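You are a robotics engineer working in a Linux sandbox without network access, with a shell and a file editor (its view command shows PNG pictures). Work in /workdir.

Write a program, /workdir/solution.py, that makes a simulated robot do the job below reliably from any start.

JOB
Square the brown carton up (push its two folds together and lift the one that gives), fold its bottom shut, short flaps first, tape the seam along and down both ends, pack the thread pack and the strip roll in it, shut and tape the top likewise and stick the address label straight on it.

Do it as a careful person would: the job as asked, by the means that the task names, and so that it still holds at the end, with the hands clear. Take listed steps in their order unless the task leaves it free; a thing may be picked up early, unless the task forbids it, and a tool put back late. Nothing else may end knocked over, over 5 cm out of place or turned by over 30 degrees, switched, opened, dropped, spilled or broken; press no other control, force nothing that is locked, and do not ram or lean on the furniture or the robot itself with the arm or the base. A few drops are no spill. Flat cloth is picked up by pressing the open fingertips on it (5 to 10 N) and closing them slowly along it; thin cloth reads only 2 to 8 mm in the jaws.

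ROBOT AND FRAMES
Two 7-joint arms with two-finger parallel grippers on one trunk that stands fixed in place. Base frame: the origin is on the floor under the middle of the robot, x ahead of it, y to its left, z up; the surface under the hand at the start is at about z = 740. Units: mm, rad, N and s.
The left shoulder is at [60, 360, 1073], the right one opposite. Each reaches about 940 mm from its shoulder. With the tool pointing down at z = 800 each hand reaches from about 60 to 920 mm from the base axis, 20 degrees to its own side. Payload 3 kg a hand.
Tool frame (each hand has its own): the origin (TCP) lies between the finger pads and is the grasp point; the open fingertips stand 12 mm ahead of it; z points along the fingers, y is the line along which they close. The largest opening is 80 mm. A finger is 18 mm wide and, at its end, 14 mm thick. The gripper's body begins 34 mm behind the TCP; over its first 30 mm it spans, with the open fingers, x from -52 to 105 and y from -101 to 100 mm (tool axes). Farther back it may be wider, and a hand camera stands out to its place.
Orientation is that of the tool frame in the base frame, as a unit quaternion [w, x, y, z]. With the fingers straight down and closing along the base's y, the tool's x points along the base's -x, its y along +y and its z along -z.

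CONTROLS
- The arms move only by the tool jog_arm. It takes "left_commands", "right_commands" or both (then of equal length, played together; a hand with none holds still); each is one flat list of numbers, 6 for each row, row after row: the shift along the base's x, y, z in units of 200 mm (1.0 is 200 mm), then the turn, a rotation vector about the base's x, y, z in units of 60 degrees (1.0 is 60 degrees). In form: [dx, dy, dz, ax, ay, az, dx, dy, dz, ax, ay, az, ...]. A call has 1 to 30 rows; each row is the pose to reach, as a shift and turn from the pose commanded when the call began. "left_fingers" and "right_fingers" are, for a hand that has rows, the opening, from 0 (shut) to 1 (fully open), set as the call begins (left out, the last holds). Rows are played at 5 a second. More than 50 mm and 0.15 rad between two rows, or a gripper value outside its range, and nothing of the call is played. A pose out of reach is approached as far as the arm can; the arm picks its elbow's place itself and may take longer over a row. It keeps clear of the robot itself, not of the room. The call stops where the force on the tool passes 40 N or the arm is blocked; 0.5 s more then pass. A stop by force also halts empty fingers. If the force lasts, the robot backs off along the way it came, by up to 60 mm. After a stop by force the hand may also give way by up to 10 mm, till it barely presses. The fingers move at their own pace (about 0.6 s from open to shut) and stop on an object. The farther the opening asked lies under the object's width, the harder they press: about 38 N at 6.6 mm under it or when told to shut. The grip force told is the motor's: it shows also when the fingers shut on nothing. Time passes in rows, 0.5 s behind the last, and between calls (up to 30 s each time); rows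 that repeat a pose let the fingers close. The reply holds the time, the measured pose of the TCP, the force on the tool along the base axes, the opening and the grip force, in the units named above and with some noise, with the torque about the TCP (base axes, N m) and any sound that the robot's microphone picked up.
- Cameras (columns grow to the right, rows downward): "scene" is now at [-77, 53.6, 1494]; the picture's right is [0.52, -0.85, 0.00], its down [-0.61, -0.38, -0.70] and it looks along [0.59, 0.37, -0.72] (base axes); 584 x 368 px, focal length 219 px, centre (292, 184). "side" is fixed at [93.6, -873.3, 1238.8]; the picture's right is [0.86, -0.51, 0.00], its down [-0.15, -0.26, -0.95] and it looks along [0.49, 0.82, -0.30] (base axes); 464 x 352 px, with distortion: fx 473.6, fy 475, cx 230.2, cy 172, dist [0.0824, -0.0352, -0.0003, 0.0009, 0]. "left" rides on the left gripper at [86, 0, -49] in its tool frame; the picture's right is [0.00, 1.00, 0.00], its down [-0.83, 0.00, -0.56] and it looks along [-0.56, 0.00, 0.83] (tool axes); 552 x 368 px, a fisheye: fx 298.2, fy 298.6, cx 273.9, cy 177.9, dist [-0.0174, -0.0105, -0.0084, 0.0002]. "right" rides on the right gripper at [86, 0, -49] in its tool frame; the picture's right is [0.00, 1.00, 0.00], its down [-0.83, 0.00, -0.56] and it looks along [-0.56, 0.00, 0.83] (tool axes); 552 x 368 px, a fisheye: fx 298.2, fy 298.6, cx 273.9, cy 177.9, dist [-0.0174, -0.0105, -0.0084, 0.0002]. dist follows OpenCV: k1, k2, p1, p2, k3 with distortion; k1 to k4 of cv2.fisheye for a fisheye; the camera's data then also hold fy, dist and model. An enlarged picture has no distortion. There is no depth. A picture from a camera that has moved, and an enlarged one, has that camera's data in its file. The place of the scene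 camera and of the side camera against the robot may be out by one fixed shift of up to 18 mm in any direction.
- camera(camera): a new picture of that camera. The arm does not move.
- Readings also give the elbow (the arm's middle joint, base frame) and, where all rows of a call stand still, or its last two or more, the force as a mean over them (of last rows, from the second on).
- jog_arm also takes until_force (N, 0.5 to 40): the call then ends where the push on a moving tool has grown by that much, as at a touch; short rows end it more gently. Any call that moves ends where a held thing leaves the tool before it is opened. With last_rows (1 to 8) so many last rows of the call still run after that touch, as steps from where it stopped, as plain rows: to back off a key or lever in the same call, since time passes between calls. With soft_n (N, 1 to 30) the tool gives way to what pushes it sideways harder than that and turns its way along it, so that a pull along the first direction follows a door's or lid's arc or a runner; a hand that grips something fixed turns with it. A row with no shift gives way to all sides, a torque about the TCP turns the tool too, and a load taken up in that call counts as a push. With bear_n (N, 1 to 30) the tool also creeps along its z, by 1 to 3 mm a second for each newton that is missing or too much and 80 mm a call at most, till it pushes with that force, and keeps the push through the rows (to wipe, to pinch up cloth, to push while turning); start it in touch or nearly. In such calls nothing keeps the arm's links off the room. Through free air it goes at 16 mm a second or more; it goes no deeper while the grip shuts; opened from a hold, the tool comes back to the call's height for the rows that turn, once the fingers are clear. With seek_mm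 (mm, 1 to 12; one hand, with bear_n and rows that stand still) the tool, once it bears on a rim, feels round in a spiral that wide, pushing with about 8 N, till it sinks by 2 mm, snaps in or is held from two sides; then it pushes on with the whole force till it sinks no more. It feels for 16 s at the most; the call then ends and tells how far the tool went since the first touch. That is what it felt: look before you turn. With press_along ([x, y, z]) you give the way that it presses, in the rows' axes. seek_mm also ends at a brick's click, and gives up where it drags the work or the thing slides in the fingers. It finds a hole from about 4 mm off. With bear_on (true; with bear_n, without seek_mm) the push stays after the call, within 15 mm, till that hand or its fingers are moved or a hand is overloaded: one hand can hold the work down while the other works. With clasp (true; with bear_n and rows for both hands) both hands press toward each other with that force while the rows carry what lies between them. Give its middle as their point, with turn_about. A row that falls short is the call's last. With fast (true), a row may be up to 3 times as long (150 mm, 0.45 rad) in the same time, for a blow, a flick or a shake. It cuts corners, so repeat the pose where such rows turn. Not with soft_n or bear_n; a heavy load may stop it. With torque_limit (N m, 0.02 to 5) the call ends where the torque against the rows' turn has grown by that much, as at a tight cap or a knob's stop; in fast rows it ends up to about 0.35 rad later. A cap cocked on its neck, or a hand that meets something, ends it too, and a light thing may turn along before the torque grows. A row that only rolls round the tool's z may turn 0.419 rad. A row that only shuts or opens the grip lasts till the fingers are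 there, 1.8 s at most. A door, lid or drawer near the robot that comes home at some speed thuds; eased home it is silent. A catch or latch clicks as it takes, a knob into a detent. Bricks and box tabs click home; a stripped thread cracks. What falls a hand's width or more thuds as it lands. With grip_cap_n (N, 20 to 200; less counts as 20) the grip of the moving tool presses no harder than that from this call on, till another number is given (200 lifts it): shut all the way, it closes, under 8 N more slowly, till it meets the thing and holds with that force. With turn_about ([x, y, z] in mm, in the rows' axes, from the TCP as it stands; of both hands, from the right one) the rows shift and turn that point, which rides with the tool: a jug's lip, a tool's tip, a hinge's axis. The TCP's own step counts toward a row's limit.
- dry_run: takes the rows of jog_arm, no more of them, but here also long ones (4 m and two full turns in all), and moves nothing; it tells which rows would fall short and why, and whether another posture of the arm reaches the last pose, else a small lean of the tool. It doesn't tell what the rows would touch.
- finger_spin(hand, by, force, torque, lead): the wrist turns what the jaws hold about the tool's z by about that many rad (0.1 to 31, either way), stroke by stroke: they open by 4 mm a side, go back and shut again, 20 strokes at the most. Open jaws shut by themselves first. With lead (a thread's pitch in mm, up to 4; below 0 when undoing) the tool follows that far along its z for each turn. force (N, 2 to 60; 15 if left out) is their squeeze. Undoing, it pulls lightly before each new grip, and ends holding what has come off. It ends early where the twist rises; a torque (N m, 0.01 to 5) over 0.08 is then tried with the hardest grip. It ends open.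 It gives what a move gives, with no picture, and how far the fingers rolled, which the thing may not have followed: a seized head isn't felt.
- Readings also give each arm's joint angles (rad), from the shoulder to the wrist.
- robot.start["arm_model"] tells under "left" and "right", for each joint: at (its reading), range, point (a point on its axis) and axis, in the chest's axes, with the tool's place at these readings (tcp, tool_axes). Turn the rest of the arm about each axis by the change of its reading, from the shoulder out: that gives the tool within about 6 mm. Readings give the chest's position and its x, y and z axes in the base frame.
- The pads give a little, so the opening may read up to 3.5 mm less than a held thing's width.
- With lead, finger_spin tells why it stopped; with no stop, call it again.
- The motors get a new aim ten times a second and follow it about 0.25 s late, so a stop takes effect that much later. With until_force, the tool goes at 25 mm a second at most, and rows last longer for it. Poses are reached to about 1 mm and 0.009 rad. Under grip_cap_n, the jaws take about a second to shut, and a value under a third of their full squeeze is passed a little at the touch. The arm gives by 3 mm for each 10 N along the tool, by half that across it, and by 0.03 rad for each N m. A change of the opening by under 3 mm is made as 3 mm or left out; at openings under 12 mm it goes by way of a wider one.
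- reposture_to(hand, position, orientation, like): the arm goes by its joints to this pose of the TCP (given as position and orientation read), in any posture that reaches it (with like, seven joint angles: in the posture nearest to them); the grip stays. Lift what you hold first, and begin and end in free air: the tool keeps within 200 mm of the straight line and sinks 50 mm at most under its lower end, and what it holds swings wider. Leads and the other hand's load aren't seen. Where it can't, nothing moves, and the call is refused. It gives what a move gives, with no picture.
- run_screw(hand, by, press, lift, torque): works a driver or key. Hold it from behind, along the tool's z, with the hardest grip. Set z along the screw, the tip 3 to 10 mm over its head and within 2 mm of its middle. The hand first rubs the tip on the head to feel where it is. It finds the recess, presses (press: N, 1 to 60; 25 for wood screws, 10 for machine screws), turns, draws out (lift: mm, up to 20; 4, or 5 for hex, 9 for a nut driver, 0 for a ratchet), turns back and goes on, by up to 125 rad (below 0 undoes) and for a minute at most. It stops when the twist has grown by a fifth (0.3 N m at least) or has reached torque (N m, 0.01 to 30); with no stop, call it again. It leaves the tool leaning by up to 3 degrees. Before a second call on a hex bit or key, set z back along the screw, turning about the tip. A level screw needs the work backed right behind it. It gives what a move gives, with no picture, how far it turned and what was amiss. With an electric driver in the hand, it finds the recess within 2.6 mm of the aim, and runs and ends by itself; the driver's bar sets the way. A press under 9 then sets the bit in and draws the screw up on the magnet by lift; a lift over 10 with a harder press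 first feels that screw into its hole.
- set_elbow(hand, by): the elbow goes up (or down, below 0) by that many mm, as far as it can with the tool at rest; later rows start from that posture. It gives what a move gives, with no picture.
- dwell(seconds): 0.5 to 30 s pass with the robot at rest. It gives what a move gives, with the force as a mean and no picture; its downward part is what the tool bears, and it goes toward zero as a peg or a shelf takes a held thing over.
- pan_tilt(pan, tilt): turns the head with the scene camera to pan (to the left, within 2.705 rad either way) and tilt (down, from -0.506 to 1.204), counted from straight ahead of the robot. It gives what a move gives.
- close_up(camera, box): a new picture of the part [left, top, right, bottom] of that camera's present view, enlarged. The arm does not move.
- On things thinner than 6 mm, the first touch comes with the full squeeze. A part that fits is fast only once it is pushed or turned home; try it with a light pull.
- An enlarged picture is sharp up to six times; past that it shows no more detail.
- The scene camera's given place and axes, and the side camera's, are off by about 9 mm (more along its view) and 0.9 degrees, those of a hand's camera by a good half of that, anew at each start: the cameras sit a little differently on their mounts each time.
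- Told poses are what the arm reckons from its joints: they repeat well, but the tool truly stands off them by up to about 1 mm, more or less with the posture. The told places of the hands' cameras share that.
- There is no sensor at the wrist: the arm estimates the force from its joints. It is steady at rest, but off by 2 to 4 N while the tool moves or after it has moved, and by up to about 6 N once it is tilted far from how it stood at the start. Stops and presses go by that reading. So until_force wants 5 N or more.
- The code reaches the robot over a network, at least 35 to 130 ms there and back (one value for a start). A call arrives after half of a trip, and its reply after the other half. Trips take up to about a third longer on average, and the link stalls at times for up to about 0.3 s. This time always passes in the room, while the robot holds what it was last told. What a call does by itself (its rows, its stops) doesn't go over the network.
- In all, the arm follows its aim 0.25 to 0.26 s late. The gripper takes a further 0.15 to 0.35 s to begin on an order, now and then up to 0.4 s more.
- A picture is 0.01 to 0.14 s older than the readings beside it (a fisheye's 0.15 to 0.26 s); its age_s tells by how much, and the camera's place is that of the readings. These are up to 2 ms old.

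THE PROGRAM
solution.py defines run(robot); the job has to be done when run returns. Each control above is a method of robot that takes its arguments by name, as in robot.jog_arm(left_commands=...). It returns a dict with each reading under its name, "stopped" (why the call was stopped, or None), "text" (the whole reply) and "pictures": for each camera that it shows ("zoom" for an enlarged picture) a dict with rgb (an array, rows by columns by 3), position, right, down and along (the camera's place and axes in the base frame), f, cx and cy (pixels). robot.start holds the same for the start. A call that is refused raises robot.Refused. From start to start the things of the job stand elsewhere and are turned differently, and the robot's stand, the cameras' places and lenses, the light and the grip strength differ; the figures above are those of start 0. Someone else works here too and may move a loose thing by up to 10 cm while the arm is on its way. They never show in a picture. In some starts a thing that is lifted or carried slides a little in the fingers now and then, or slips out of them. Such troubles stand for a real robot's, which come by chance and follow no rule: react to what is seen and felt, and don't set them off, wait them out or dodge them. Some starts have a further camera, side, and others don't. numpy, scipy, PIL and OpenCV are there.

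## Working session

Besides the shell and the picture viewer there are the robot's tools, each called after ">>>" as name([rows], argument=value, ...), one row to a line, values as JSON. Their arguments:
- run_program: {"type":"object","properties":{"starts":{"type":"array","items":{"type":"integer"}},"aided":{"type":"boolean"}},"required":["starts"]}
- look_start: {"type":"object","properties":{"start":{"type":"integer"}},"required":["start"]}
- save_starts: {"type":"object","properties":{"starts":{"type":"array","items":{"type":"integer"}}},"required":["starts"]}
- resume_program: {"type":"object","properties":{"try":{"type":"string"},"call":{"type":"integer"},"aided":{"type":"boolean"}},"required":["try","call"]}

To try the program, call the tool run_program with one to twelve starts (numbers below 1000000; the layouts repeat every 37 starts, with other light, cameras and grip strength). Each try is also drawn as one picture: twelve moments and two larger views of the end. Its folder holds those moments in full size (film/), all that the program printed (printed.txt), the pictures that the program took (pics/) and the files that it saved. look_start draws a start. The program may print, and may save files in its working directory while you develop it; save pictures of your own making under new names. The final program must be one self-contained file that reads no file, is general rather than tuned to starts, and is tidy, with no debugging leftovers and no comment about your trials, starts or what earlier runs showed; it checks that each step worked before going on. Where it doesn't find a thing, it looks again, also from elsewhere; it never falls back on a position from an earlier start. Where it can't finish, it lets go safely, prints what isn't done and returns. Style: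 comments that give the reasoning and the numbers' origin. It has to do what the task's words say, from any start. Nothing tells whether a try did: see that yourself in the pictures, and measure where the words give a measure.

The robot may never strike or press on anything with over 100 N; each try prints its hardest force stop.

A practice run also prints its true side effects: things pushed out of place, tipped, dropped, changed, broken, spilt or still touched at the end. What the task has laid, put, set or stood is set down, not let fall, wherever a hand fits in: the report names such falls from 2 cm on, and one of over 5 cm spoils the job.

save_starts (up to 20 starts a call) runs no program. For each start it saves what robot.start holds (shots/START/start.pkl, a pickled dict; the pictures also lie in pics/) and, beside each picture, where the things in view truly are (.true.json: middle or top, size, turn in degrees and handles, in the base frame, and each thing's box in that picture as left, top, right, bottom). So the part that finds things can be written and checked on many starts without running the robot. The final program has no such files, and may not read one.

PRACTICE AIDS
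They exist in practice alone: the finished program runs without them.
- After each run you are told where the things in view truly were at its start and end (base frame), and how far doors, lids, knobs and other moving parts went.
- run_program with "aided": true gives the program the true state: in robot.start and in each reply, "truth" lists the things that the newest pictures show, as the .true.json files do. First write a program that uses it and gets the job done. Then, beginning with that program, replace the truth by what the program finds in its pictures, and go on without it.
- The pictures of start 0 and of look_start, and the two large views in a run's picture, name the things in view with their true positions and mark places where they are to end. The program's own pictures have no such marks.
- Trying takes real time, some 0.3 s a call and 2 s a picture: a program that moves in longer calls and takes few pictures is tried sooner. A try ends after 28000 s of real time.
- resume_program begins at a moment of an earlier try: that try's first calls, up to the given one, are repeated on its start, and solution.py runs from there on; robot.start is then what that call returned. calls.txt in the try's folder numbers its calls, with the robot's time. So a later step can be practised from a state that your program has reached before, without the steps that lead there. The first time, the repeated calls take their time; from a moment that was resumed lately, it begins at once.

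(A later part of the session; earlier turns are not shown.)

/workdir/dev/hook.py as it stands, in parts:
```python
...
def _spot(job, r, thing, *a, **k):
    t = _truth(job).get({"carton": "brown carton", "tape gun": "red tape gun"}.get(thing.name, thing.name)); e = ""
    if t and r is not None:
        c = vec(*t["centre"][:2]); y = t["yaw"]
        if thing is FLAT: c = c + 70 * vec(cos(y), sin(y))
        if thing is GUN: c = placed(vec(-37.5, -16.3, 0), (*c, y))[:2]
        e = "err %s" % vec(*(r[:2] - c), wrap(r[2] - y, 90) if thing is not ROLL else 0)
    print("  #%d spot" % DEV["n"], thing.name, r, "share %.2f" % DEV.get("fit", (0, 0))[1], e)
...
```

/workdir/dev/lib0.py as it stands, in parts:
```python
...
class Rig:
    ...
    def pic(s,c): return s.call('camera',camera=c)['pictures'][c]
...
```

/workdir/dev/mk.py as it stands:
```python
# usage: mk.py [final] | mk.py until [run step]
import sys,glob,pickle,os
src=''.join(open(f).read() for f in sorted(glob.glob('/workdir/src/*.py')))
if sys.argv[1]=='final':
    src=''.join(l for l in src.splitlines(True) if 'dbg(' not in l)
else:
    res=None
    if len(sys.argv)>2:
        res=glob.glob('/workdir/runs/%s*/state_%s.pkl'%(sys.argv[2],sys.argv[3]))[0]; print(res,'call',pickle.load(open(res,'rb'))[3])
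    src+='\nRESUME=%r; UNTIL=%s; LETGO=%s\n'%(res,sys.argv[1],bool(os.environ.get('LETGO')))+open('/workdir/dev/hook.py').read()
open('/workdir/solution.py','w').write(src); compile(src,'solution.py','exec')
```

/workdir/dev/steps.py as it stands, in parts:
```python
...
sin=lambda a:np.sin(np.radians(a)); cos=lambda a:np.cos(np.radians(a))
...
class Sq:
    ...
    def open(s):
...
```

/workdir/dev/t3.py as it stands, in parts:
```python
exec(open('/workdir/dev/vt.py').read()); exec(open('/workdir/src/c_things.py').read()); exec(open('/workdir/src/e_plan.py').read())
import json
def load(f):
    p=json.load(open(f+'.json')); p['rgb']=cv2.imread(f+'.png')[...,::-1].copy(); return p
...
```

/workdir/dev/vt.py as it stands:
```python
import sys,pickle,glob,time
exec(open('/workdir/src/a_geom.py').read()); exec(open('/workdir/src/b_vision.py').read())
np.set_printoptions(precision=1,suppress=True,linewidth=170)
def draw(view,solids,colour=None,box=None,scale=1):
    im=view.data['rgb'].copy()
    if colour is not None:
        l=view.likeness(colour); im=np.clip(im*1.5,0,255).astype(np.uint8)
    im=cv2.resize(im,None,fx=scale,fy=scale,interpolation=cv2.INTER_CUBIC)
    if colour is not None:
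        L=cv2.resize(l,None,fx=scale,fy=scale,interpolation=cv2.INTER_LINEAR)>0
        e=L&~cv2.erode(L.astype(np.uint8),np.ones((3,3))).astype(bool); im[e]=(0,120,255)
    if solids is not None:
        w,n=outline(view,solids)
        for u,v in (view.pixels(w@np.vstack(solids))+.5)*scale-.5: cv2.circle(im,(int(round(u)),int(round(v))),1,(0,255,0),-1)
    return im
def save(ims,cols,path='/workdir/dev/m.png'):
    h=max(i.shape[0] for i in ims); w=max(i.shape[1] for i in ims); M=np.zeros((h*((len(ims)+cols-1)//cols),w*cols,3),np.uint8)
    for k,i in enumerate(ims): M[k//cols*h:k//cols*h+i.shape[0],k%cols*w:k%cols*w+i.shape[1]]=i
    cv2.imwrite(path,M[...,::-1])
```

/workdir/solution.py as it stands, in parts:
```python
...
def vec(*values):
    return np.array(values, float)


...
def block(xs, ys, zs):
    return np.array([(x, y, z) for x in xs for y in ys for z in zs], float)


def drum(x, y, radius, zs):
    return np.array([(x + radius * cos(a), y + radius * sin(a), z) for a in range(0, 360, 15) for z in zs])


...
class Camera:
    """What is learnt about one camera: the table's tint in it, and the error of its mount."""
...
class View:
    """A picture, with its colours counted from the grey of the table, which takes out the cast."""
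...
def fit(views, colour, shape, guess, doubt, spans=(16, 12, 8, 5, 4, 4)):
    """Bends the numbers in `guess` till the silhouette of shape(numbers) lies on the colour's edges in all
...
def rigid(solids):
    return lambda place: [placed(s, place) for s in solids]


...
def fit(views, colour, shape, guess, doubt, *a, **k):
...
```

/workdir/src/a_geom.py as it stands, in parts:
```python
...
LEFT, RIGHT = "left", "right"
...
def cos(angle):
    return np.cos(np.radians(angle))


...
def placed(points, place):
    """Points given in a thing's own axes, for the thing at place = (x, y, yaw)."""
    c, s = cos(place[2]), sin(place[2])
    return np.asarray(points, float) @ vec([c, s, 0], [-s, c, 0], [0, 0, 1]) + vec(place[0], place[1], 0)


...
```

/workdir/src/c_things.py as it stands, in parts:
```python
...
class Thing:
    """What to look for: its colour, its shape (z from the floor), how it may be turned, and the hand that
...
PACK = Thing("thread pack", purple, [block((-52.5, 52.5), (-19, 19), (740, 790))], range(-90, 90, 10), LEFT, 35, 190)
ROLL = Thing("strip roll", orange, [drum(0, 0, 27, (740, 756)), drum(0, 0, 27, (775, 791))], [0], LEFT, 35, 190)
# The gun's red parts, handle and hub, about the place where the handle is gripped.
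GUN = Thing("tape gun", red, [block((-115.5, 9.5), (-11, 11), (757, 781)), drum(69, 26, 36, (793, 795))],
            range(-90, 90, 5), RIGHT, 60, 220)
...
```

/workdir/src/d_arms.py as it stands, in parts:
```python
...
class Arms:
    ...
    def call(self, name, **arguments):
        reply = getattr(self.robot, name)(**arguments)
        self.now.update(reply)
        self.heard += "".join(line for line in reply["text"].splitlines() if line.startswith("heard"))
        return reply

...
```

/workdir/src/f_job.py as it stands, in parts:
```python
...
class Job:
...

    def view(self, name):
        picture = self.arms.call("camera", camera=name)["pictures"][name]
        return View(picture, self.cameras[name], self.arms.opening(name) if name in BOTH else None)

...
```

View /workdir/dev/m.png

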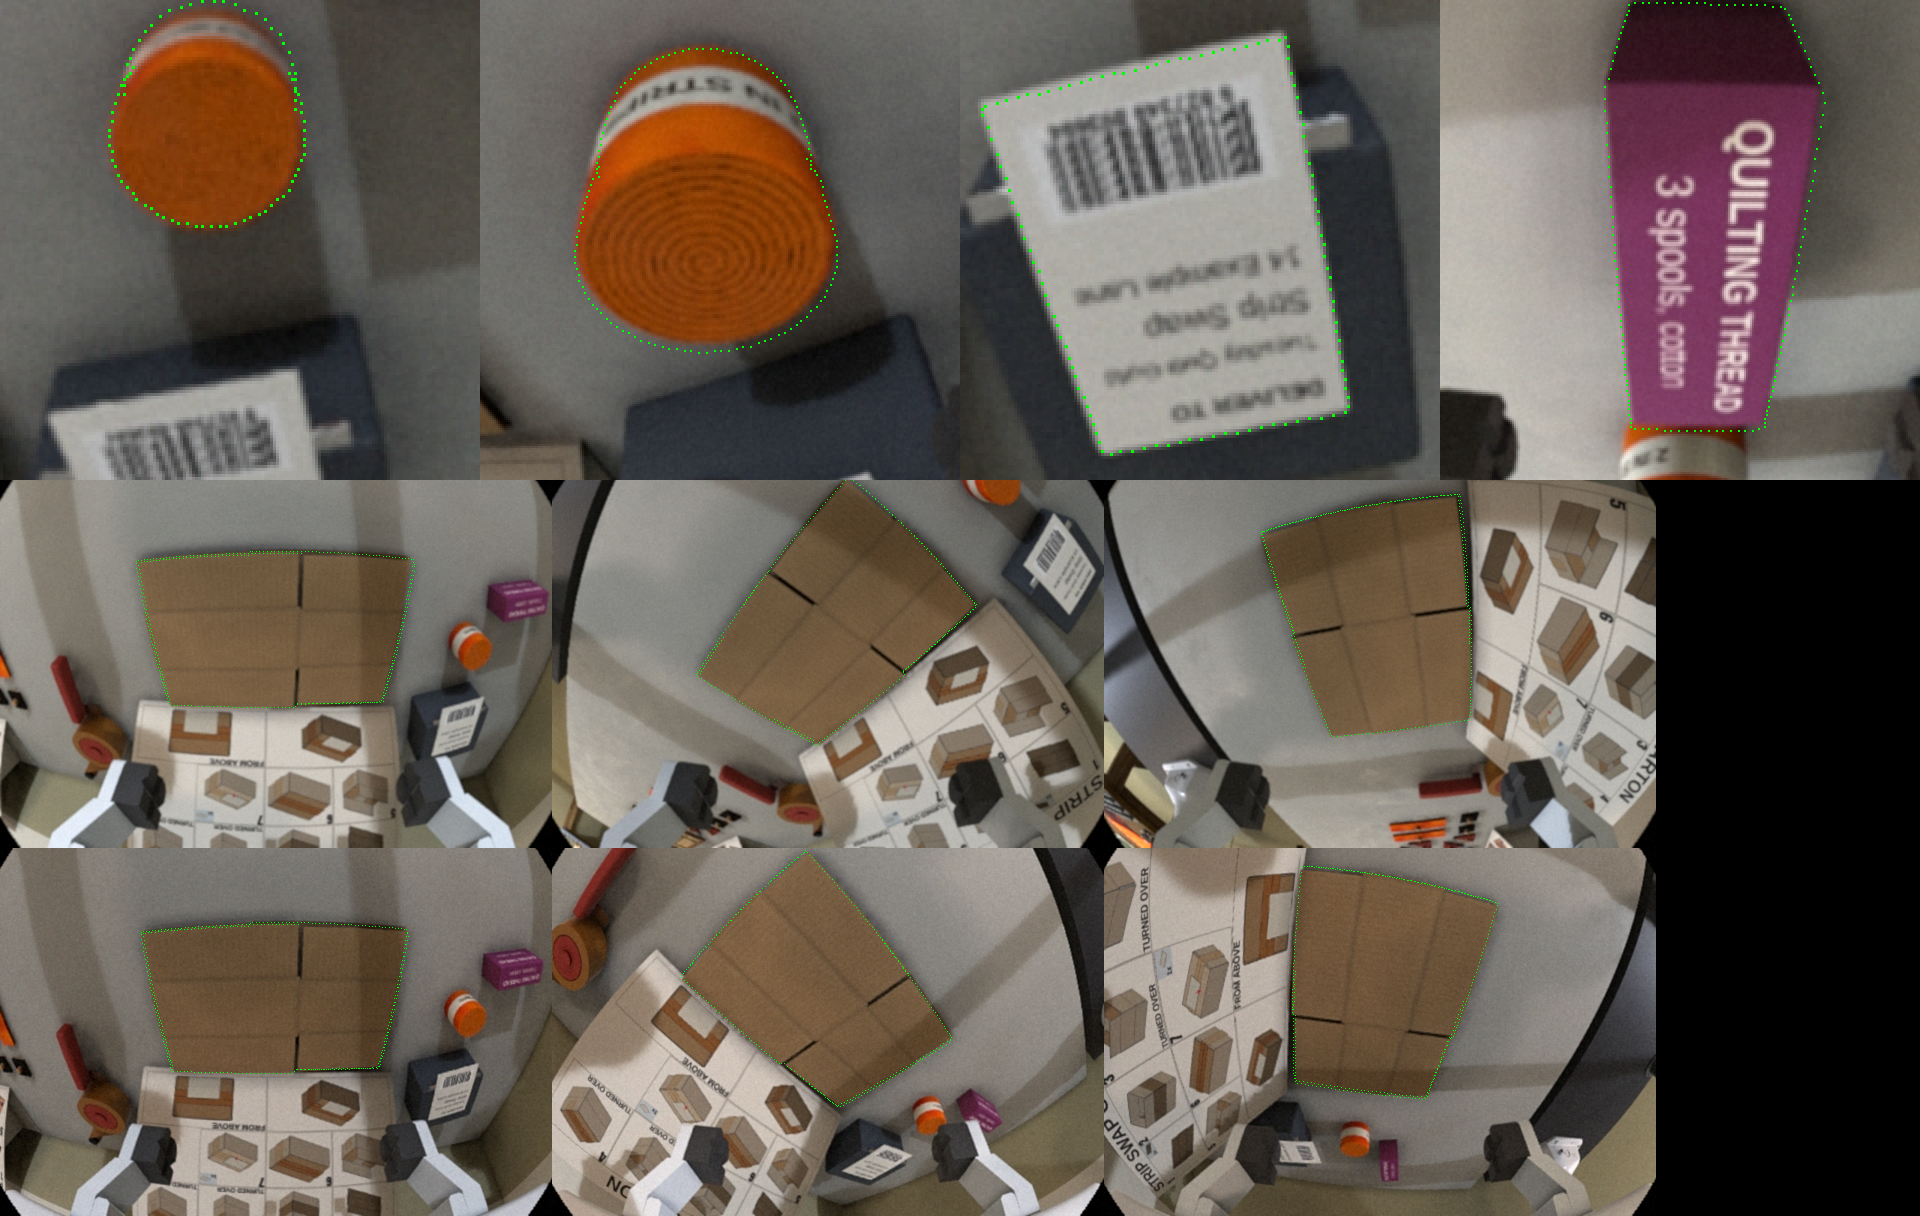

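```bash
cd /workdir; cat > dev/off.py <<'E'
import glob,json,os
exec(open('/workdir/dev/vt.py').read())
for f in('c_things','d_arms','e_plan'): exec(open(f'/workdir/src/{f}.py').read())
def loadpic(f):
    p=json.load(open(f+'.json')); p['rgb']=cv2.imread(f+'.png')[...,::-1].copy(); return p
class Run:
    def __init__(s,r):
        s.dir=glob.glob(f'/workdir/runs/{r}*')[0]; s.L=[json.loads(l) for l in open(s.dir+'/log.jsonl')]
        pics=sorted(f[:-4] for f in glob.glob(s.dir+'/pics/*.png') if not os.path.basename(f).startswith('000'))
        cams=[l for l in s.L if l['name']=='camera']; s.pic={l['n']:(f,l['args']['camera']) for l,f in zip(cams,pics[-len(cams):])}
        s.cam={c:Camera() for c in('scene','left','right')}
        st=sorted(glob.glob(s.dir+'/state_*.pkl'),key=lambda f:int(f.split('_')[-1][:-4]))[-1]
        for c,(t,m) in pickle.load(open(st,'rb'))[1]['cams'].items(): s.cam[c].tint,s.cam[c].mount=t,m
    def now(s,n):
        d={}
        for l in s.L:
            if l['n']<=n: d.update(l['r'])
        return d
    def truth(s,n): return {t['name']:t for t in s.now(n)['truth']}
    def view(s,n):
        f,c=s.pic[n]; return View(loadpic(f),s.cam[c],s.now(n).get(c+'_opening') if c!='scene' else None)
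E
cat > dev/t4.py <<'E'
exec(open('/workdir/dev/off.py').read())
R=Run('059'); R.view(6); R.view(7)
R.cam['left'].mount=vec(-2.2,-5.9,11.5,-.3,-.1,-.2); R.cam['right'].mount=vec(1.3,-1.2,-5.9,.2,-.3,0)
V=[R.view(n) for n in(36,69,71,74,76)]
r=fit(V,orange,lambda n:[drum(n[0],n[1],n[2],(n[3],n[4]))],(562,255,27,775,790),(5,5,3,5,3),(6,4,4,4)); print(r)
S=[drum(0,0,26.5,(775,790))]
ims=[]
for v in V:
    q=fit([v],orange,rigid(S),(565,252,0),(20,20,10),(10,6,4,4)); print(q); ims.append(draw(v,rigid(S)(q[0]),orange)[60:300,170:400])
v=R.view(28); print(R.truth(28)['red tape gun'])
r=fit([v],red,lambda n:rigid([block((n[3],n[4]),(-11,11),(757,781)),drum(n[5],n[6],n[7],(793,795))])(n[:3]),(695,-388,-5.5,-115.5,9.5,69,26,36),(.01,5,3,20,20,20,5,5),(16,10,6,4,4)); print(r)
save(ims,5)
E
python3 dev/t4.py; grep -n "gun" runs/046_start5/solution.py | head; grep -n "def gun_grip" -A12 dev/steps.py
```

```text
(array([562.1, 254.4,  26.3, 768.7, 787.5]), np.float64(0.8075949367088607))
(array([561.5, 254.6,  -4.7]), np.float64(1.0))
(array([563.9, 253.7,  -3. ]), np.float64(1.0))
(array([559.3, 255.6,   2.7]), np.float64(1.0))
(array([561.3, 254.2,   4. ]), np.float64(1.0))
(array([558.7, 254.5,   0.6]), np.float64(0.9910714285714286))
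{'name': 'red tape gun', 'centre': [734.0, -376.0, 769.0], 'size': [307.0, 125.0, 58.0], 'yaw': -6.0, 'tilt': 0, 'foot_top_z': [740.0, 798.0], 'handles': [[639.0, -383.0, 769.0]]}
(array([ 695. , -386.9,   -5.5, -111.7,   20.3,   79. ,   27. ,   37.2]), np.float64(0.9857142857142858))
13:        g.move(right=[(G+Z*60,None),(A(520,-330,1000),down(0))],log=False); tr(g,'side',['red tape gun'])
```

View /workdir/dev/m.png

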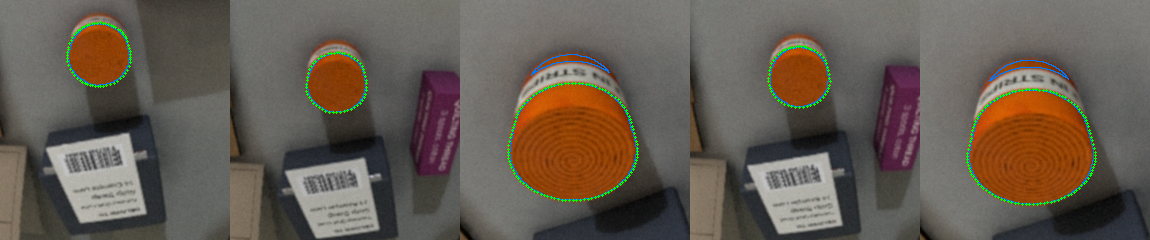

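```bash
cd /workdir; grep -n "G *=" runs/04[3-6]_start5/solution.py runs/03[5-9]_start5/solution.py runs/04[0-2]_start5/solution.py | cut -c1-260; grep -n "gun" dev/steps.py | head -20 | cut -c1-220
```

```text
runs/046_start5/solution.py:8:        G=A(614.4,-444,770); yaw=35
runs/037_start5/solution.py:8:        G=A(*t['handles'][0][:2],770)+56*a
runs/038_start5/solution.py:8:        G=A(*t['handles'][0][:2],770)+56*a
96:def getgun(g):
98:        T=tr(g,'side',names=['red tape gun']); t=T['red tape gun']; yaw=t['yaw']; a=rot(Z,yaw)@X
109:    raise Fail('gun')
```

```bash
cd /workdir; sed -n 92,112p dev/steps.py | cut -c1-220; cat > dev/t4.py <<'E'
exec(open('/workdir/dev/off.py').read())
for s in (2,6,13,18,20,21,25,29,32):
    D,T=pickle.load(open(f'/workdir/runs/056_start{s}/data.pkl','rb'))
    P={d[0]:d[1] for d in D}
    if 'red tape gun' not in P: continue
    t=T['red tape gun']; G=vec(*t['handles'][0][:2])+56*vec(cos(t['yaw']),sin(t['yaw']))
    v=View(P['red tape gun'],Camera(),80)
    r=fit([v],red,lambda n:rigid([block((n[3],n[4]),(-11,11),(757,781)),drum(n[5],n[6],n[7],(793,795))])(n[:3]),(*G,t['yaw'],-115,17,76,26,37),(.01,.01,3,20,20,20,5,5),(16,10,6,4,4)); print(s,t['yaw'],r[0],'%.2f'%r[1])
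E
python3 dev/t4.py
```

```text
    return {h:(C+A(0,sg*(y+40),z+12),down(0)) for h,sg in(('left',1),('right',-1))}
def gp(roller,psi,T=-X):
    a=-Z*cos(psi)-T*sin(psi); c=np.cross(Z,T); b=np.cross(c,a)
    return A(roller)-178*a+37.5*b, np.column_stack([-a,b,-c])
def getgun(g):
    for i in range(3):
        T=tr(g,'side',names=['red tape gun']); t=T['red tape gun']; yaw=t['yaw']; a=rot(Z,yaw)@X
        G=A(*t['handles'][0][:2],770)+56*a
        if i==0:
            g.move(right=(A(520,-330,1000),None),log=False)
            repost(g,'right',(G+Z*150,down(yaw)),[0,0,0,2.3,0,1,0.6])
        g.move(right=(G+Z*50,down(yaw)),rf=50,log=False)
        g.move(right=(G,down(yaw)),step=12,log=False)
        g.move(right=(None,None),rf=0,hold=4)
        st=g.move(right=[(G+Z*20,None),(G+A(0,0,300),None)],step=25)
        if not st and g.r['right_opening']>15: return G,yaw
        print(g.r['text'][-600:])
    raise Fail('gun')
def gpf(roller,psi,n,f,T=-X):
    """pose to command so that the roller stands at `roller` while the carton pushes it with f along n"""
    p,R=gp(roller,psi,T); F=f*unit(n); tau=np.cross(A(roller)-p,F)/1000
6 5.0 [ 602.8 -239.1    1.3 -116.9   14.1   69.8   36.9   36.6] 0.62
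13 -14.0 [ 482.3 -332.5  -10.5 -114.9   10.2   69.8   19.9   37.3] 0.67
20 26.0 [ 546.3 -303.5   23.9 -114.4   13.3   70.2   29.4   36. ] 0.74
25 0.0 [ 555.  -371.     1.  -119.2   14.4   74.8   23.7   37.7] 0.79
```

```bash
cd /workdir; python3 - <<'E'
p='src/c_things.py'; s=open(p).read()
s=s.replace('ROLL = Thing("strip roll", orange, [drum(0, 0, 27, (740, 756)), drum(0, 0, 27, (775, 791))], [0], LEFT, 35, 190)',
 'ROLL = Thing("strip roll", orange, [drum(0, 0, 26.7, (774, 790))], [0], LEFT, 35, 190)      # the part over its paper band')
s=s.replace("[block((-115.5, 9.5), (-11, 11), (757, 781)), drum(69, 26, 36, (793, 795))]","[block((-116, 15), (-11, 11), (757, 781)), drum(73, 26.5, 37, (793, 795))]")
open(p,'w').write(s)
p='src/f_job.py'; s=open(p).read()
s=s.replace('''    def view(self, name):
''','''    def view(self, name):
        self.arms.call("dwell", seconds=0.5)        # a picture may be 0.26 s old
''')
open(p,'w').write(s)
p='dev/hook.py'; s=open(p).read()
s=s.replace('c = placed(vec(-37.5, -16.3, 0), (*c, y))[:2]','c = vec(*t["handles"][0][:2]) + 56 * vec(cos(y), sin(y))')
open(p,'w').write(s)
E
python3 dev/mk.py 12
```

```text
(no output)
```

>>> run_program(starts=[15], aided=true)

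```text
start 15: the program ran to its end; ended at 199 s after 138 calls; force stops 0; side effects: swap carton is still touched; swap carton right is still touched; swap carton left is still touched; picture: runs/060_start15/film.png
truly, at the start (base frame, mm): brown carton middle [565.0, 38.0, 742.0], turned -90.0 degrees; thread pack middle [479.0, 334.0, 765.0], turned -77.0 degrees; brown carton inside top [525.0, 38.0, 813.0], turned -90.0 degrees; strip roll middle [562.0, 255.0, 765.0], turned -103.0 degrees; address label middle [686.0, 255.0, 815.0], turned -78.0 degrees; brown carton back bottom flap middle [483.0, -102.0, 751.0], turned to 0.0 degrees (shut 90.0, open 0.0); brown carton back wall middle [565.0, -102.0, 751.0], turned to 178.0 degrees (shut 90.0, open 0.0); brown carton right bottom flap middle [487.0, -132.0, 744.0], turned to -0.0 degrees (shut 90.0, open 0.0); brown carton right wall middle [565.0, -132.0, 744.0], turned to 2.0 degrees (shut 90.0, open 0.0); brown carton back top flap middle [646.0, -102.0, 751.0], turned to 0.0 degrees (shut 90.0, open 0.0); brown carton right top flap middle [642.0, -132.0, 744.0], turned to -0.0 degrees (shut 90.0, open 0.0); brown carton front bottom flap middle [483.0, 38.0, 742.0], turned to 0.0 degrees (shut 90.0, open 0.0); carton leaflet middle [782.0, -50.0, 873.0], turned -92.0 degrees; brown carton left bottom flap middle [487.0, 68.0, 748.0], turned to 0.0 degrees (shut 90.0, open 0.0); brown carton left wall middle [565.0, 68.0, 748.0], turned to 2.0 degrees (shut 90.0, open 0.0); brown carton front top flap middle [646.0, 38.0, 742.0], turned to 0.0 degrees (shut 90.0, open 0.0)
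truly, at the end (base frame, mm): brown carton middle [434.0, 181.0, 747.0], turned -90.0 degrees; thread pack middle [588.0, 364.0, 765.0], turned -90.0 degrees; brown carton inside top [394.0, 177.0, 818.0], turned -90.0 degrees; strip roll middle [717.0, 409.0, 765.0], turned -103.0 degrees; address label middle [686.0, 255.0, 815.0], turned -78.0 degrees; brown carton left wall middle [433.0, 220.0, 789.0], turned to 31.8 degrees (shut 90.0, open 0.0); brown carton right wall middle [434.0, 19.0, 776.0], turned to 31.8 degrees (shut 90.0, open 0.0); brown carton right top flap middle [512.0, 19.0, 776.0], turned to 0.1 degrees (shut 90.0, open 0.0); brown carton left top flap middle [511.0, 221.0, 789.0], turned to 0.0 degrees (shut 90.0, open 0.0); brown carton back wall middle [434.0, 58.0, 818.0], turned to 148.2 degrees (shut 90.0, open 0.0); brown carton left bottom flap middle [356.0, 220.0, 789.0], turned to 0.0 degrees (shut 90.0, open 0.0); brown carton right bottom flap middle [357.0, 19.0, 776.0], turned to -0.0 degrees (shut 90.0, open 0.0); brown carton back top flap middle [515.0, 59.0, 818.0], turned to 0.0 degrees (shut 90.0, open 0.0); brown carton front top flap middle [515.0, 181.0, 747.0], turned to 0.3 degrees (shut 90.0, open 0.0); brown carton front bottom flap middle [352.0, 181.0, 747.0], turned to 0.1 degrees (shut 90.0, open 0.0); brown carton back bottom flap middle [353.0, 58.0, 818.0], turned to 0.0 degrees (shut 90.0, open 0.0)
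truly, parts that move: brown carton back bottom flap turns from 90 (shut) to 0 (open) degrees: 0 at the start, 0 to 0 on the way, 0 at the end; brown carton back wall turns from 90 (shut) to 0 (open) degrees: 178 at the start, 148.2 to 178 on the way, 148.2 at the end; brown carton right bottom flap turns from 90 (shut) to 0 (open) degrees: -0 at the start, -0 to -0 on the way, -0 at the end; brown carton right wall turns from 90 (shut) to 0 (open) degrees: 2 at the start, 2 to 31.8 on the way, 31.8 at the end; brown carton back top flap turns from 90 (shut) to 0 (open) degrees: 0 at the start, 0 to 0 on the way, 0 at the end; brown carton right top flap turns from 90 (shut) to 0 (open) degrees: -0 at the start, -0 to 0.1 on the way, 0.1 at the end; brown carton front bottom flap turns from 90 (shut) to 0 (open) degrees: 0 at the start, 0 to 0.1 on the way, 0.1 at the end; brown carton left bottom flap turns from 90 (shut) to 0 (open) degrees: 0 at the start, 0 to 0 on the way, 0 at the end
4.1 -31.4   0.1] share 0.46 
  #33 calibrate [566.  -32.4   0.2  -1.2  -5.5  11.2  -0.3  -0.2  -0.4   1.3  -1.1  -6.1   0.2  -0.4   0. ] share 0.77 || C [565.0, 38.0, 742.0] y-90.0 t0 bbf:0 rbf:0 rw:2
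  #37 edge 0.0 wall 536.0 || bbf:0 rbf:0 rw:2
  #40 spot tape gun [ 697.7 -388.8   -5.5] share 0.99 err [3.  0.1 0.5]
  #45 spot address label [686.1 256.   13.2] share 0.63 err [0.1 1.  1.2]
  #48 spot thread pack [479.1 334.  -76.3] share 1.00 err [0.1 0.  0.7]
  #51 spot strip roll [562.  254.4  -5.8] share 1.00 err [-0.  -0.6  0. ]
  #55 spot carton [565.8 -32.9   0.1] share 0.81 
  #62 spot thread pack [479.1 334.2 -76.2] share 1.00 err [0.1 0.2 0.8]
  #65 spot thread pack [480.6 335.2 -76.7] share 0.86 err [1.6 1.2 0.3]
  #77 spot thread pack [588.  363.9 -89.5] share 1.00 err [-0.  -0.1  0.5]
  #84 spot strip roll [561.6 254.6   6.3] share 1.00 err [-0.4 -0.4  0. ]
  #87 spot strip roll [559.8 254.6   4.7] share 0.85 err [-2.2 -0.4  0. ]
  #93 ELBOW [328.9, 417.0, 1248.9] [716.4, 408.1, 788.4]
  #94 ELBOW [328.9, 417.0, 1248.9] [716.5, 408.1, 788.4]
  #99 spot strip roll [717.  408.7   4.9] share 1.00 err [-0.  -0.3  0. ]
  #103 spot carton [565.7 -32.9  -0. ] share 0.82 
  #113 spot carton [437.5 129.1   0.8] share 0.81 
  #133 calibrate [437.7 130.1   0.8  -2.   -5.7  10.5  -0.3  -0.2  -0.2  -0.4  -3.4  -6.7  -0.2  -0.1   0.2] share 0.77 || C [436.0, 200.0, 742.0] y-89.0 t0 fbf:0 ftf:0 lbf:0 ltf:0 lw:2
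STEP 1 square the carton up @ 133 t=185 ey 417
  #136 squeeze [-2.  26.9  2.6] [ -0.4 -27.4   4.8] || C [435.0, 200.0, 742.0] y-89.0 t0 bbf:0 btf:0 bw:178 fbf:0 ftf:0 lbf:0 ltf:0 lw:2 rbf:0 rtf:0 rw:2
  #138 jog_arm the left forearm leant on something, up to 93 N | stopped in row 9 (left hand): the arm was blocked (forearm on something outside); the commanded pose is now the measured one
  #138 ELBOW [250.1, 431.2, 1329.0] [435.6, 290.7, 759.9]
Traceback (most recent call last):
  File "solution.py", line 1297, in run
    step()
    ~~~~^^
  File "solution.py", line 882, in square_up
    arms.move(*rising, at=flat, hold=1)
    ~~~~~~~~~^^^^^^^^^^^^^^^^^^^^^^^^^^
  File "solution.py", line 365, in move
    raise Trouble(reply["stopped"])
<run_path>.Trouble: stopped in row 9 (left hand): the arm was blocked (forearm on something outside); the commanded pose is now the measured one
FAILED square the carton up stopped in row 9 (left hand): the arm was blocked (forearm on something outside); the commanded pose is now the measured one @ 138
END @ 138 ey 431
```

View /workdir/runs/060_start15/film.png

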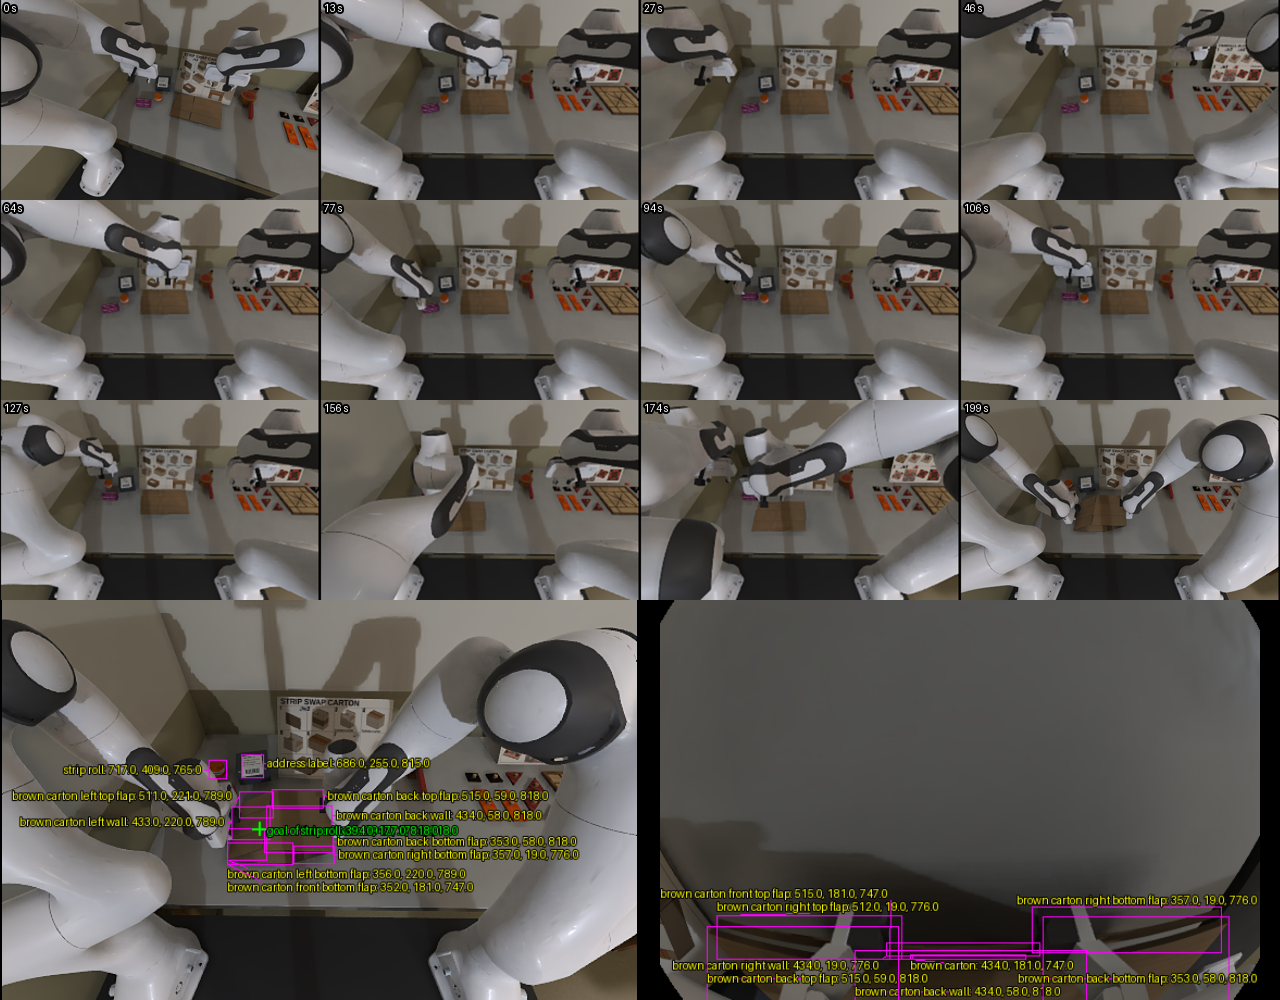

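```bash
cd /workdir; python3 - <<'E'
import json
L=[json.loads(l) for l in open('/workdir/runs/060_start15/log.jsonl')]
for l in L:
    r=l['r']
    if l['name'] in('jog_arm','reposture_to') and l['n']>99 and ('left_commands' in l['args'] or l['args'].get('hand')=='left'): print(l['n'],l['name'],r['left_position'],r['left_elbow'],r['left_joint angles'])
E
cat dev/t2.py | head -50; python3 - <<'E'
import pickle,glob
s=pickle.load(open(glob.glob('/workdir/shots/15/start.pkl')[0],'rb'))
m=s['arm_model']['left']
for k,v in (m.items() if isinstance(m,dict) else enumerate(m)): print(k,v)
E
```

```text
100 jog_arm [680.5, 407.5, 1042.4] [216.0, 391.8, 1357.9] [-0.358, 0.26, 0.309, 1.815, -0.093, 1.084, -0.014]
101 jog_arm [451.1, -33.8, 1042.4] [138.8, 298.1, 1383.9] [0.113, 0.068, 0.686, 2.077, -0.052, 1.019, 0.831]
104 jog_arm [564.9, 51.3, 779.6] [316.1, 309.1, 1269.0] [0.047, 0.693, 0.487, 2.002, -0.576, 0.59, -0.639]
105 jog_arm [565.7, 52.1, 763.1] [324.0, 310.0, 1258.1] [0.045, 0.737, 0.48, 1.988, -0.623, 0.567, -0.607]
106 jog_arm [435.5, 213.2, 763.1] [257.1, 362.1, 1333.0] [-0.164, 0.405, 0.374, 2.613, -0.782, 0.206, -0.616]
107 jog_arm [434.2, 215.3, 788.0] [231.9, 365.9, 1351.1] [-0.265, 0.318, 0.497, 2.656, -0.653, 0.257, -0.719]
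108 jog_arm [434.0, 214.5, 999.4] [-1.2, 275.1, 1382.0] [-0.379, -0.466, 0.756, 2.623, 0.394, 0.909, -1.497]
110 jog_arm [434.3, 214.5, 1042.5] [-20.9, 274.1, 1378.0] [-0.353, -0.532, 0.693, 2.56, 0.377, 1.04, -1.497]
111 jog_arm [320.6, 130.0, 1042.1] [-150.7, 211.9, 1273.0] [-0.349, -1.045, 0.946, 2.658, 0.803, 1.363, 0.051]
114 jog_arm [322.9, 128.9, 1042.4] [-149.1, 211.2, 1275.1] [-0.356, -1.037, 0.949, 2.651, 0.803, 1.358, 0.049]
117 jog_arm [364.3, 216.5, 1041.6] [-105.0, 247.0, 1330.9] [-0.325, -0.836, 0.719, 2.717, 0.555, 1.185, -0.897]
120 jog_arm [457.3, 240.7, 1042.4] [5.1, 291.1, 1387.2] [-0.34, -0.447, 0.606, 2.527, 0.288, 1.009, -1.686]
123 jog_arm [400.1, 379.5, 1080.2] [-42.1, 201.2, 1340.0] [-0.749, -0.813, 0.604, 2.644, 0.45, 1.246, -0.45]
134 jog_arm [434.6, 329.6, 800.2] [199.1, 393.1, 1367.0] [-0.496, 0.208, 0.466, 2.763, -0.464, 0.215, -1.136]
135 jog_arm [435.0, 329.8, 759.7] [243.0, 398.0, 1341.2] [-0.298, 0.358, 0.22, 2.698, -0.705, 0.12, -0.942]
136 jog_arm [435.6, 307.3, 752.7] [253.1, 382.9, 1335.1] [-0.19, 0.386, 0.175, 2.676, -0.735, 0.117, -0.852]
138 jog_arm [435.6, 290.7, 759.9] [250.1, 431.2, 1329.0] [-0.552, 0.435, 0.494, 2.707, -0.578, 0.068, -1.087]
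import sys; sys.path.insert(0,'/workdir/dev')
from steps import *
from layouts import things
np.set_printoptions(precision=2)
def near(h,pose,q0):
    q=np.array(q0,float)
    for _ in range(40):
        p,R,J,_=kin.jac(h,q); e=np.r_[(pose[0]-p)/1000,Rot.from_matrix(pose[1]@R.T).as_rotvec()]
        Ji=J.T@np.linalg.inv(J@J.T+1e-4*np.eye(6)); dq=Ji@e+.3*(np.eye(7)-Ji@J)@(q0-q); dq*=min(1,.4/np.abs(dq).max()); q=np.clip(q+dq,kin.LO[h],kin.HI[h])
    return q
def ev(poses,like):
    P=kin.dense(poses); q=near('left',P[0],A(like)); qs,err=kin.follow('left',q,P); pts=np.array([kin.fk('left',x)[2] for x in qs])
    return err,min(kin.margin('left',x) for x in qs),pts[:,2:4,1].max(),pts[:,3:6,2].min(),qs
like=[-0.06,0.64,0.33,1.9,-2.04,0.69,0.45]
if __name__=='__main__':
  for s in range(37):
    t=things(s)['address label']; hd=t['yaw']+90; d=rot(Z,hd)@X; P=A(t['centre'])-48*d; o=[]
    for gam in (20,float(np.clip(22-hd,10,45))):
        R=lab(hd,38,gam); R2=lab(0,38,gam); E=A(435+57,90,835.5)
        path=[(P-70*d+110*Z,R),(P-50*d+3*Z,R),(P+3*Z,R),(P+22*Z,R),(P-60*d+200*Z,R),(E+A(-75,0,130),R2),(E+A(-103,0,27),R2),(E+A(-140,0,40),R2)]
        e,m,ey,z,qs=ev(path,like); o.append('g%2d err %.0f marg %.2f ey %.0f'%(gam,e,m,ey))
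    print(s,t['centre'][:2],hd,' | '.join(o),qs[-1] if s%6==0 else '')
at [0.02164, -0.4215, 0.09303, 2.66163, 0.04817, 0.89867, 0.07645]
range [[-2.86234, 2.86234], [-1.72788, 1.72788], [-2.86234, 2.86234], [0.10472, 3.03687], [-2.86234, 2.86234], [-0.57596, 3.12414], [-3.64774, 2.07694]]
point [[60.0, 360.0, 0.0], [60.0, 360.0, 0.0], [-69.2, 362.8, 288.3], [5.5, 353.5, 322.0], [356.3, 322.7, 147.9], [356.3, 322.7, 147.9], [444.2, 315.9, 41.1]]
axis [[0.0, 0.0, -1.0], [0.0216, 0.9998, 0.0], [0.409, -0.0088, -0.9125], [0.1062, 0.9936, 0.038], [-0.7813, 0.0598, 0.6213], [0.0765, 0.9971, 0.0003], [-0.0018, -0.0002, 1.0]]
slides [False, False, False, False, False, False, False]
tcp [444.4, 316.0, -58.9]
tool_axes [[-1.0, 0.0002, -0.0018], [0.0002, 1.0, 0.0002], [0.0018, 0.0002, -1.0]]
```

```bash
cd /workdir; cat dev/kin.py; cat dev/layouts.py; sed -n 1,3p runs/060_start15/log.jsonl | cut -c1-900
```

```text
import numpy as np, pickle
from scipy.spatial.transform import Rotation as Rot
ST=pickle.load(open('/workdir/shots/0/start.pkl','rb')); MODEL=ST['arm_model']; CH=np.array([0,0,1073.1])
def rodr(a,t):
    K=np.array([[0,-a[2],a[1]],[a[2],0,-a[0]],[-a[1],a[0],0]]); return np.eye(3)+np.sin(t)*K+(1-np.cos(t))*K@K
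def fk(h,q):
    m=MODEL[h]; R=np.eye(3); t=CH.copy(); pts=[];axs=[]
    for i in range(7):
        a=np.array(m['axis'][i]); a=a/np.linalg.norm(a); p=np.array(m['point'][i])
        pts.append(R@p+t); axs.append(R@a)
        Ri=rodr(a,q[i]-m['at'][i]); t=R@(p-Ri@p)+t; R=R@Ri
    return R@np.array(m['tcp'])+t, R@np.array(m['tool_axes']).T, np.array(pts),np.array(axs)
if __name__=='__main__':
    np.set_printoptions(precision=2,suppress=True)
    for h,q in(('left',[-0.675, 0.609, 0.984, 2.569, 0.248, 0.101, -1.653]),('right',[-0.831, 0.559, 1.011, 2.601, 0.428, 0.183, -1.904]),('left',[0]*7),('right',[0]*7)):
        p,R,pts,ax=fk(h,q); print(h,p,'\n',R,'\n',np.hstack([pts,ax]))
LO={h:np.array(MODEL[h]['range'])[:,0] for h in('left','right')}; HI={h:np.array(MODEL[h]['range'])[:,1] for h in('left','right')}
def jac(h,q):
    p,R,pts,ax=fk(h,q); return p,R,np.vstack([np.cross(ax,p-pts).T/1000,ax.T]),pts
def ik(h,q,p1,R1,it=6,W=None):
    q=np.array(q,float); W=np.ones(7) if W is None else W
    for _ in range(it):
        p,R,J,_=jac(h,q); e=np.r_[(p1-p)/1000,Rot.from_matrix(R1@R.T).as_rotvec()]
        if np.abs(e).max()<2e-4: break
        JW=J*W; dq=JW.T@np.linalg.solve(JW@J.T+1e-4*np.eye(6),e); q=np.clip(q+dq,LO[h],HI[h])
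    return q
def null(h,q):
    J=jac(h,q)[2]; return np.linalg.svd(J)[2][-1]
def solve_all(h,p,R,n=40,seed=0):
    rng=np.random.default_rng(seed); out=[]
    for _ in range(n):
        q=rng.uniform(LO[h],HI[h])*[.5,.6,.5,1,1,1,1]
        for it in range(60):
            p0,R0,J,_=jac(h,q); e=np.r_[(p-p0)/1000,Rot.from_matrix(R@R0.T).as_rotvec()]
            if np.abs(e).max()<3e-4: out.append(q); break
            dq=J.T@np.linalg.solve(J@J.T+1e-3*np.eye(6),e); dq*=min(1,.5/np.abs(dq).max()); q=np.clip(q+dq,LO[h],HI[h])
    return out
def margin(h,q): return np.minimum(q-LO[h],HI[h]-q).min()
def follow(h,q,poses):
    qs=[];err=0
    for p,R in poses:
        q=ik(h,q,p,R,it=10); p0,R0,_,_=fk(h,q); err=max(err,np.linalg.norm(p-p0),100*np.linalg.norm(Rot.from_matrix(R@R0.T).as_rotvec())); qs.append(q)
    return np.array(qs),err
def dense(poses,step=30,turn=.12):
    out=[poses[0]]
    for p,R in poses[1:]:
        p0,R0=out[-1]; rv=Rot.from_matrix(R@R0.T).as_rotvec(); m=max(1,int(np.ceil(max(np.linalg.norm(p-p0)/step,np.linalg.norm(rv)/turn))))
        out+=[(p0+(p-p0)*j/m,Rot.from_rotvec(rv*j/m).as_matrix()@R0) for j in range(1,m+1)]
    return out
def best(h,poses,n=40,top=3,ymax=395):
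    P=dense(poses); res=[]
    for q in solve_all(h,*P[0],n=n):
        qs,err=follow(h,q,P); pts=np.array([fk(h,x)[2] for x in qs])
        if err<2 and (h=='right' or pts[:,2:4,1].max()<ymax): res.append((min(margin(h,x) for x in qs),qs[0],qs[-1],pts[0,3],pts[-1,3],np.abs(np.diff(qs,axis=0)).max() if len(qs)>1 else 0))
    res.sort(key=lambda r:-r[0]); return res[:top]
import json,glob,numpy as np,cv2
def things(s):
    T={}
    for f in glob.glob(f'/workdir/shots/{s}/pics/*.true.json'):
        for t in json.load(open(f))['things']: T[t['name']]=t
    return T
if __name__=='__main__':
    S=0.2; W,H=240,190
    M=np.full((H*7,W*6,3),255,np.uint8)
    for s in range(37):
        T=things(s); im=np.full((H,W,3),235,np.uint8)
        px=lambda p:(int((600-p[1])*S),int((1120-p[0])*S))
        for x in(400,600,800): cv2.line(im,px((x,600)),px((x,-600)),(210,210,210))
        for y in(-200,0,200): cv2.line(im,px((200,y)),px((1100,y)),(210,210,210))
        def rect(c,yaw,a0,a1,b0,b1,col):
            r=np.radians(yaw); u=np.array([np.cos(r),np.sin(r)]); v=np.array([-u[1],u[0]]); c=np.array(c[:2])
            cv2.fillPoly(im,[np.array([px(c+a*u+b*v) for a,b in((a0,b0),(a1,b0),(a1,b1),(a0,b1))])],col)
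        if 'brown carton' in T:
            t=T['brown carton']; rect(t['centre'],t['yaw'],-100,240,-115,115,(90,130,170)); rect(t['centre'],t['yaw'],-100,40,-115,-45,(60,90,130))
        else: print(s,list(T))
        for n,col in(('thread pack',(160,40,140)),('strip roll',(0,120,255))):
            if n in T: t=T[n]; a,b=t['size'][:2]; rect(t['centre'],t['yaw'],-a/2,a/2,-b/2,b/2,col)
        if 'label feeder' in T: t=T['label feeder']; a,b=t['size'][:2]; rect(t['centre'],t['yaw'],-a/2,a/2,-b/2,b/2,(90,50,20))
        if 'address label' in T: t=T['address label']; a,b=t['size'][:2]; rect(t['centre'],t['yaw'],-a/2,a/2,-b/2,b/2,(255,255,255))
        if 'carton leaflet' in T: t=T['carton leaflet']; a,b=t['size'][:2]; rect(t['centre'],t['yaw'],-a/2,a/2,-b/2,b/2,(150,150,150))
        if 'red tape gun' in T:
            t=T['red tape gun']; rect(t['centre'],t['yaw'],-153,-20,-27,-5,(0,0,200)); rect(t['centre'],t['yaw'],-20,153,-62,62,(0,80,200))
        cv2.putText(im,str(s),(3,14),0,.5,(0,0,0)); cv2.rectangle(im,(0,0),(W-1,H-1),(0,0,0))
        M[s//6*H:s//6*H+H,s%6*W:s%6*W+W]=im
    cv2.imwrite('/workdir/dev/m.png',M)
{"n": 1, "name": "pan_tilt", "args": {"pan": 0.0, "tilt": 0.85}, "r": {"stopped": null, "text": "clock: 1.3\nleft_position: [444.2, 315.9, 1014.0]\nleft_orientation: [0.001, 0.0, 1.0, 0.0]\nleft_force: [0.0, 0.0, -0.1]\nleft_torque: [-0.01, 0.0, 0.01]\nleft_opening: 80.0\nleft_grip_force: 0.1\nleft_joint angles: [0.021, -0.421, 0.093, 2.662, 0.049, 0.899, 0.077]\nleft_elbow: [5.9, 354.0, 1395.0]\nright_position: [523.1, -111.7, 1019.0]\nright_orientation: [0.001, 0.0, 1.0, 0.0]\nright_force: [0.0, 0.0, 0.0]\nright_torque: [-0.02, 0.01, 0.01]\nright_opening: 80.0\nright_grip_force: 0.1\nright_joint angles: [0.37, -0.009, 0.122, 2.22, 0.0, 0.929, 0.492]\nright_elbow: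 [129.9, -322.1, 1390.1]\nchest position: [0.2, 0.1, 1073.1]\nchest axes: [[1.0, 0.0, 0.0], [0.0, 1.0, 0.0], [0.0, 0.0, 1.0]]\nhead pan, tilt: [0.0, 0.852]", "clock": 1.3, "left_position": [444.2, 315.9, 1014.0], "left_orientat
{"n": 2, "name": "jog_arm", "args": {"left_commands": [0.0, 0.0, 0.165, 0.0, 0.0, 0.0, 0.0, 0.0, 0.33, 0.0, 0.0, 0.0], "right_commands": [0.0, 0.0, 0.1525, 0.0, 0.0, 0.0, 0.0, 0.0, 0.305, 0.0, 0.0, 0.0]}, "r": {"stopped": null, "text": "clock: 2.3\nleft_position: [444.6, 316.2, 1080.1]\nleft_orientation: [0.002, 0.0, 1.0, 0.0]\nleft_force: [0.2, -0.3, -0.5]\nleft_torque: [-0.09, 0.0, 0.15]\nleft_opening: 80.0\nleft_grip_force: 0.0\nleft_joint angles: [0.023, -0.508, 0.084, 2.552, 0.045, 1.094, 0.075]\nleft_elbow: [-22.1, 355.0, 1388.9]\nright_position: [523.6, -111.7, 1080.0]\nright_orientation: [0.001, 0.0, 1.0, 0.0]\nright_force: [-0.2, 1.1, -0.8]\nright_torque: [-0.01, -0.07, -0.12]\nright_opening: 80.0\nright_grip_force: 0.0\nright_joint angles: [0.367, -0.073, 0.122, 2.131, 0.009, 1.082, 0.485]\nright_elbow: [111.0, -330.1, 1394.1]\nleft joints allow a turn about the tool's z of: [4
{"n": 3, "name": "reposture_to", "args": {"hand": "left", "position": [400.0, 380.0, 1080.0], "orientation": [0.0, 0.0, 1.0, 0.0], "like": [0.0, -0.2, 0.0, 2.3, 0.0, 1.0, 0.0]}, "r": {"stopped": null, "text": "clock: 3.5\nleft_position: [399.7, 380.6, 1080.0]\nleft_orientation: [0.001, 0.0, 1.0, 0.0]\nleft_force: [-0.4, 0.0, -0.5]\nleft_torque: [0.01, -0.01, 0.01]\nleft_opening: 80.0\nleft_grip_force: 0.1\nleft_joint angles: [-0.079, -0.668, 0.016, 2.67, 0.01, 1.138, -0.07]\nleft_elbow: [-71.0, 347.9, 1372.1]\nright_position: [522.8, -111.4, 1079.8]\nright_orientation: [0.001, 0.0, 1.0, 0.0]\nright_force: [-0.1, 0.2, -0.3]\nright_torque: [-0.2, -0.04, -0.05]\nright_opening: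 80.0\nright_grip_force: 0.0\nright_joint angles: [0.367, -0.073, 0.124, 2.133, 0.009, 1.082, 0.485]\nright_elbow: [110.9, -329.1, 1394.1]\nchest position: [0.2, 0.1, 1073.1]\nchest axes: [[1.0, 0.0001, 0.0], [-0.0001,
```

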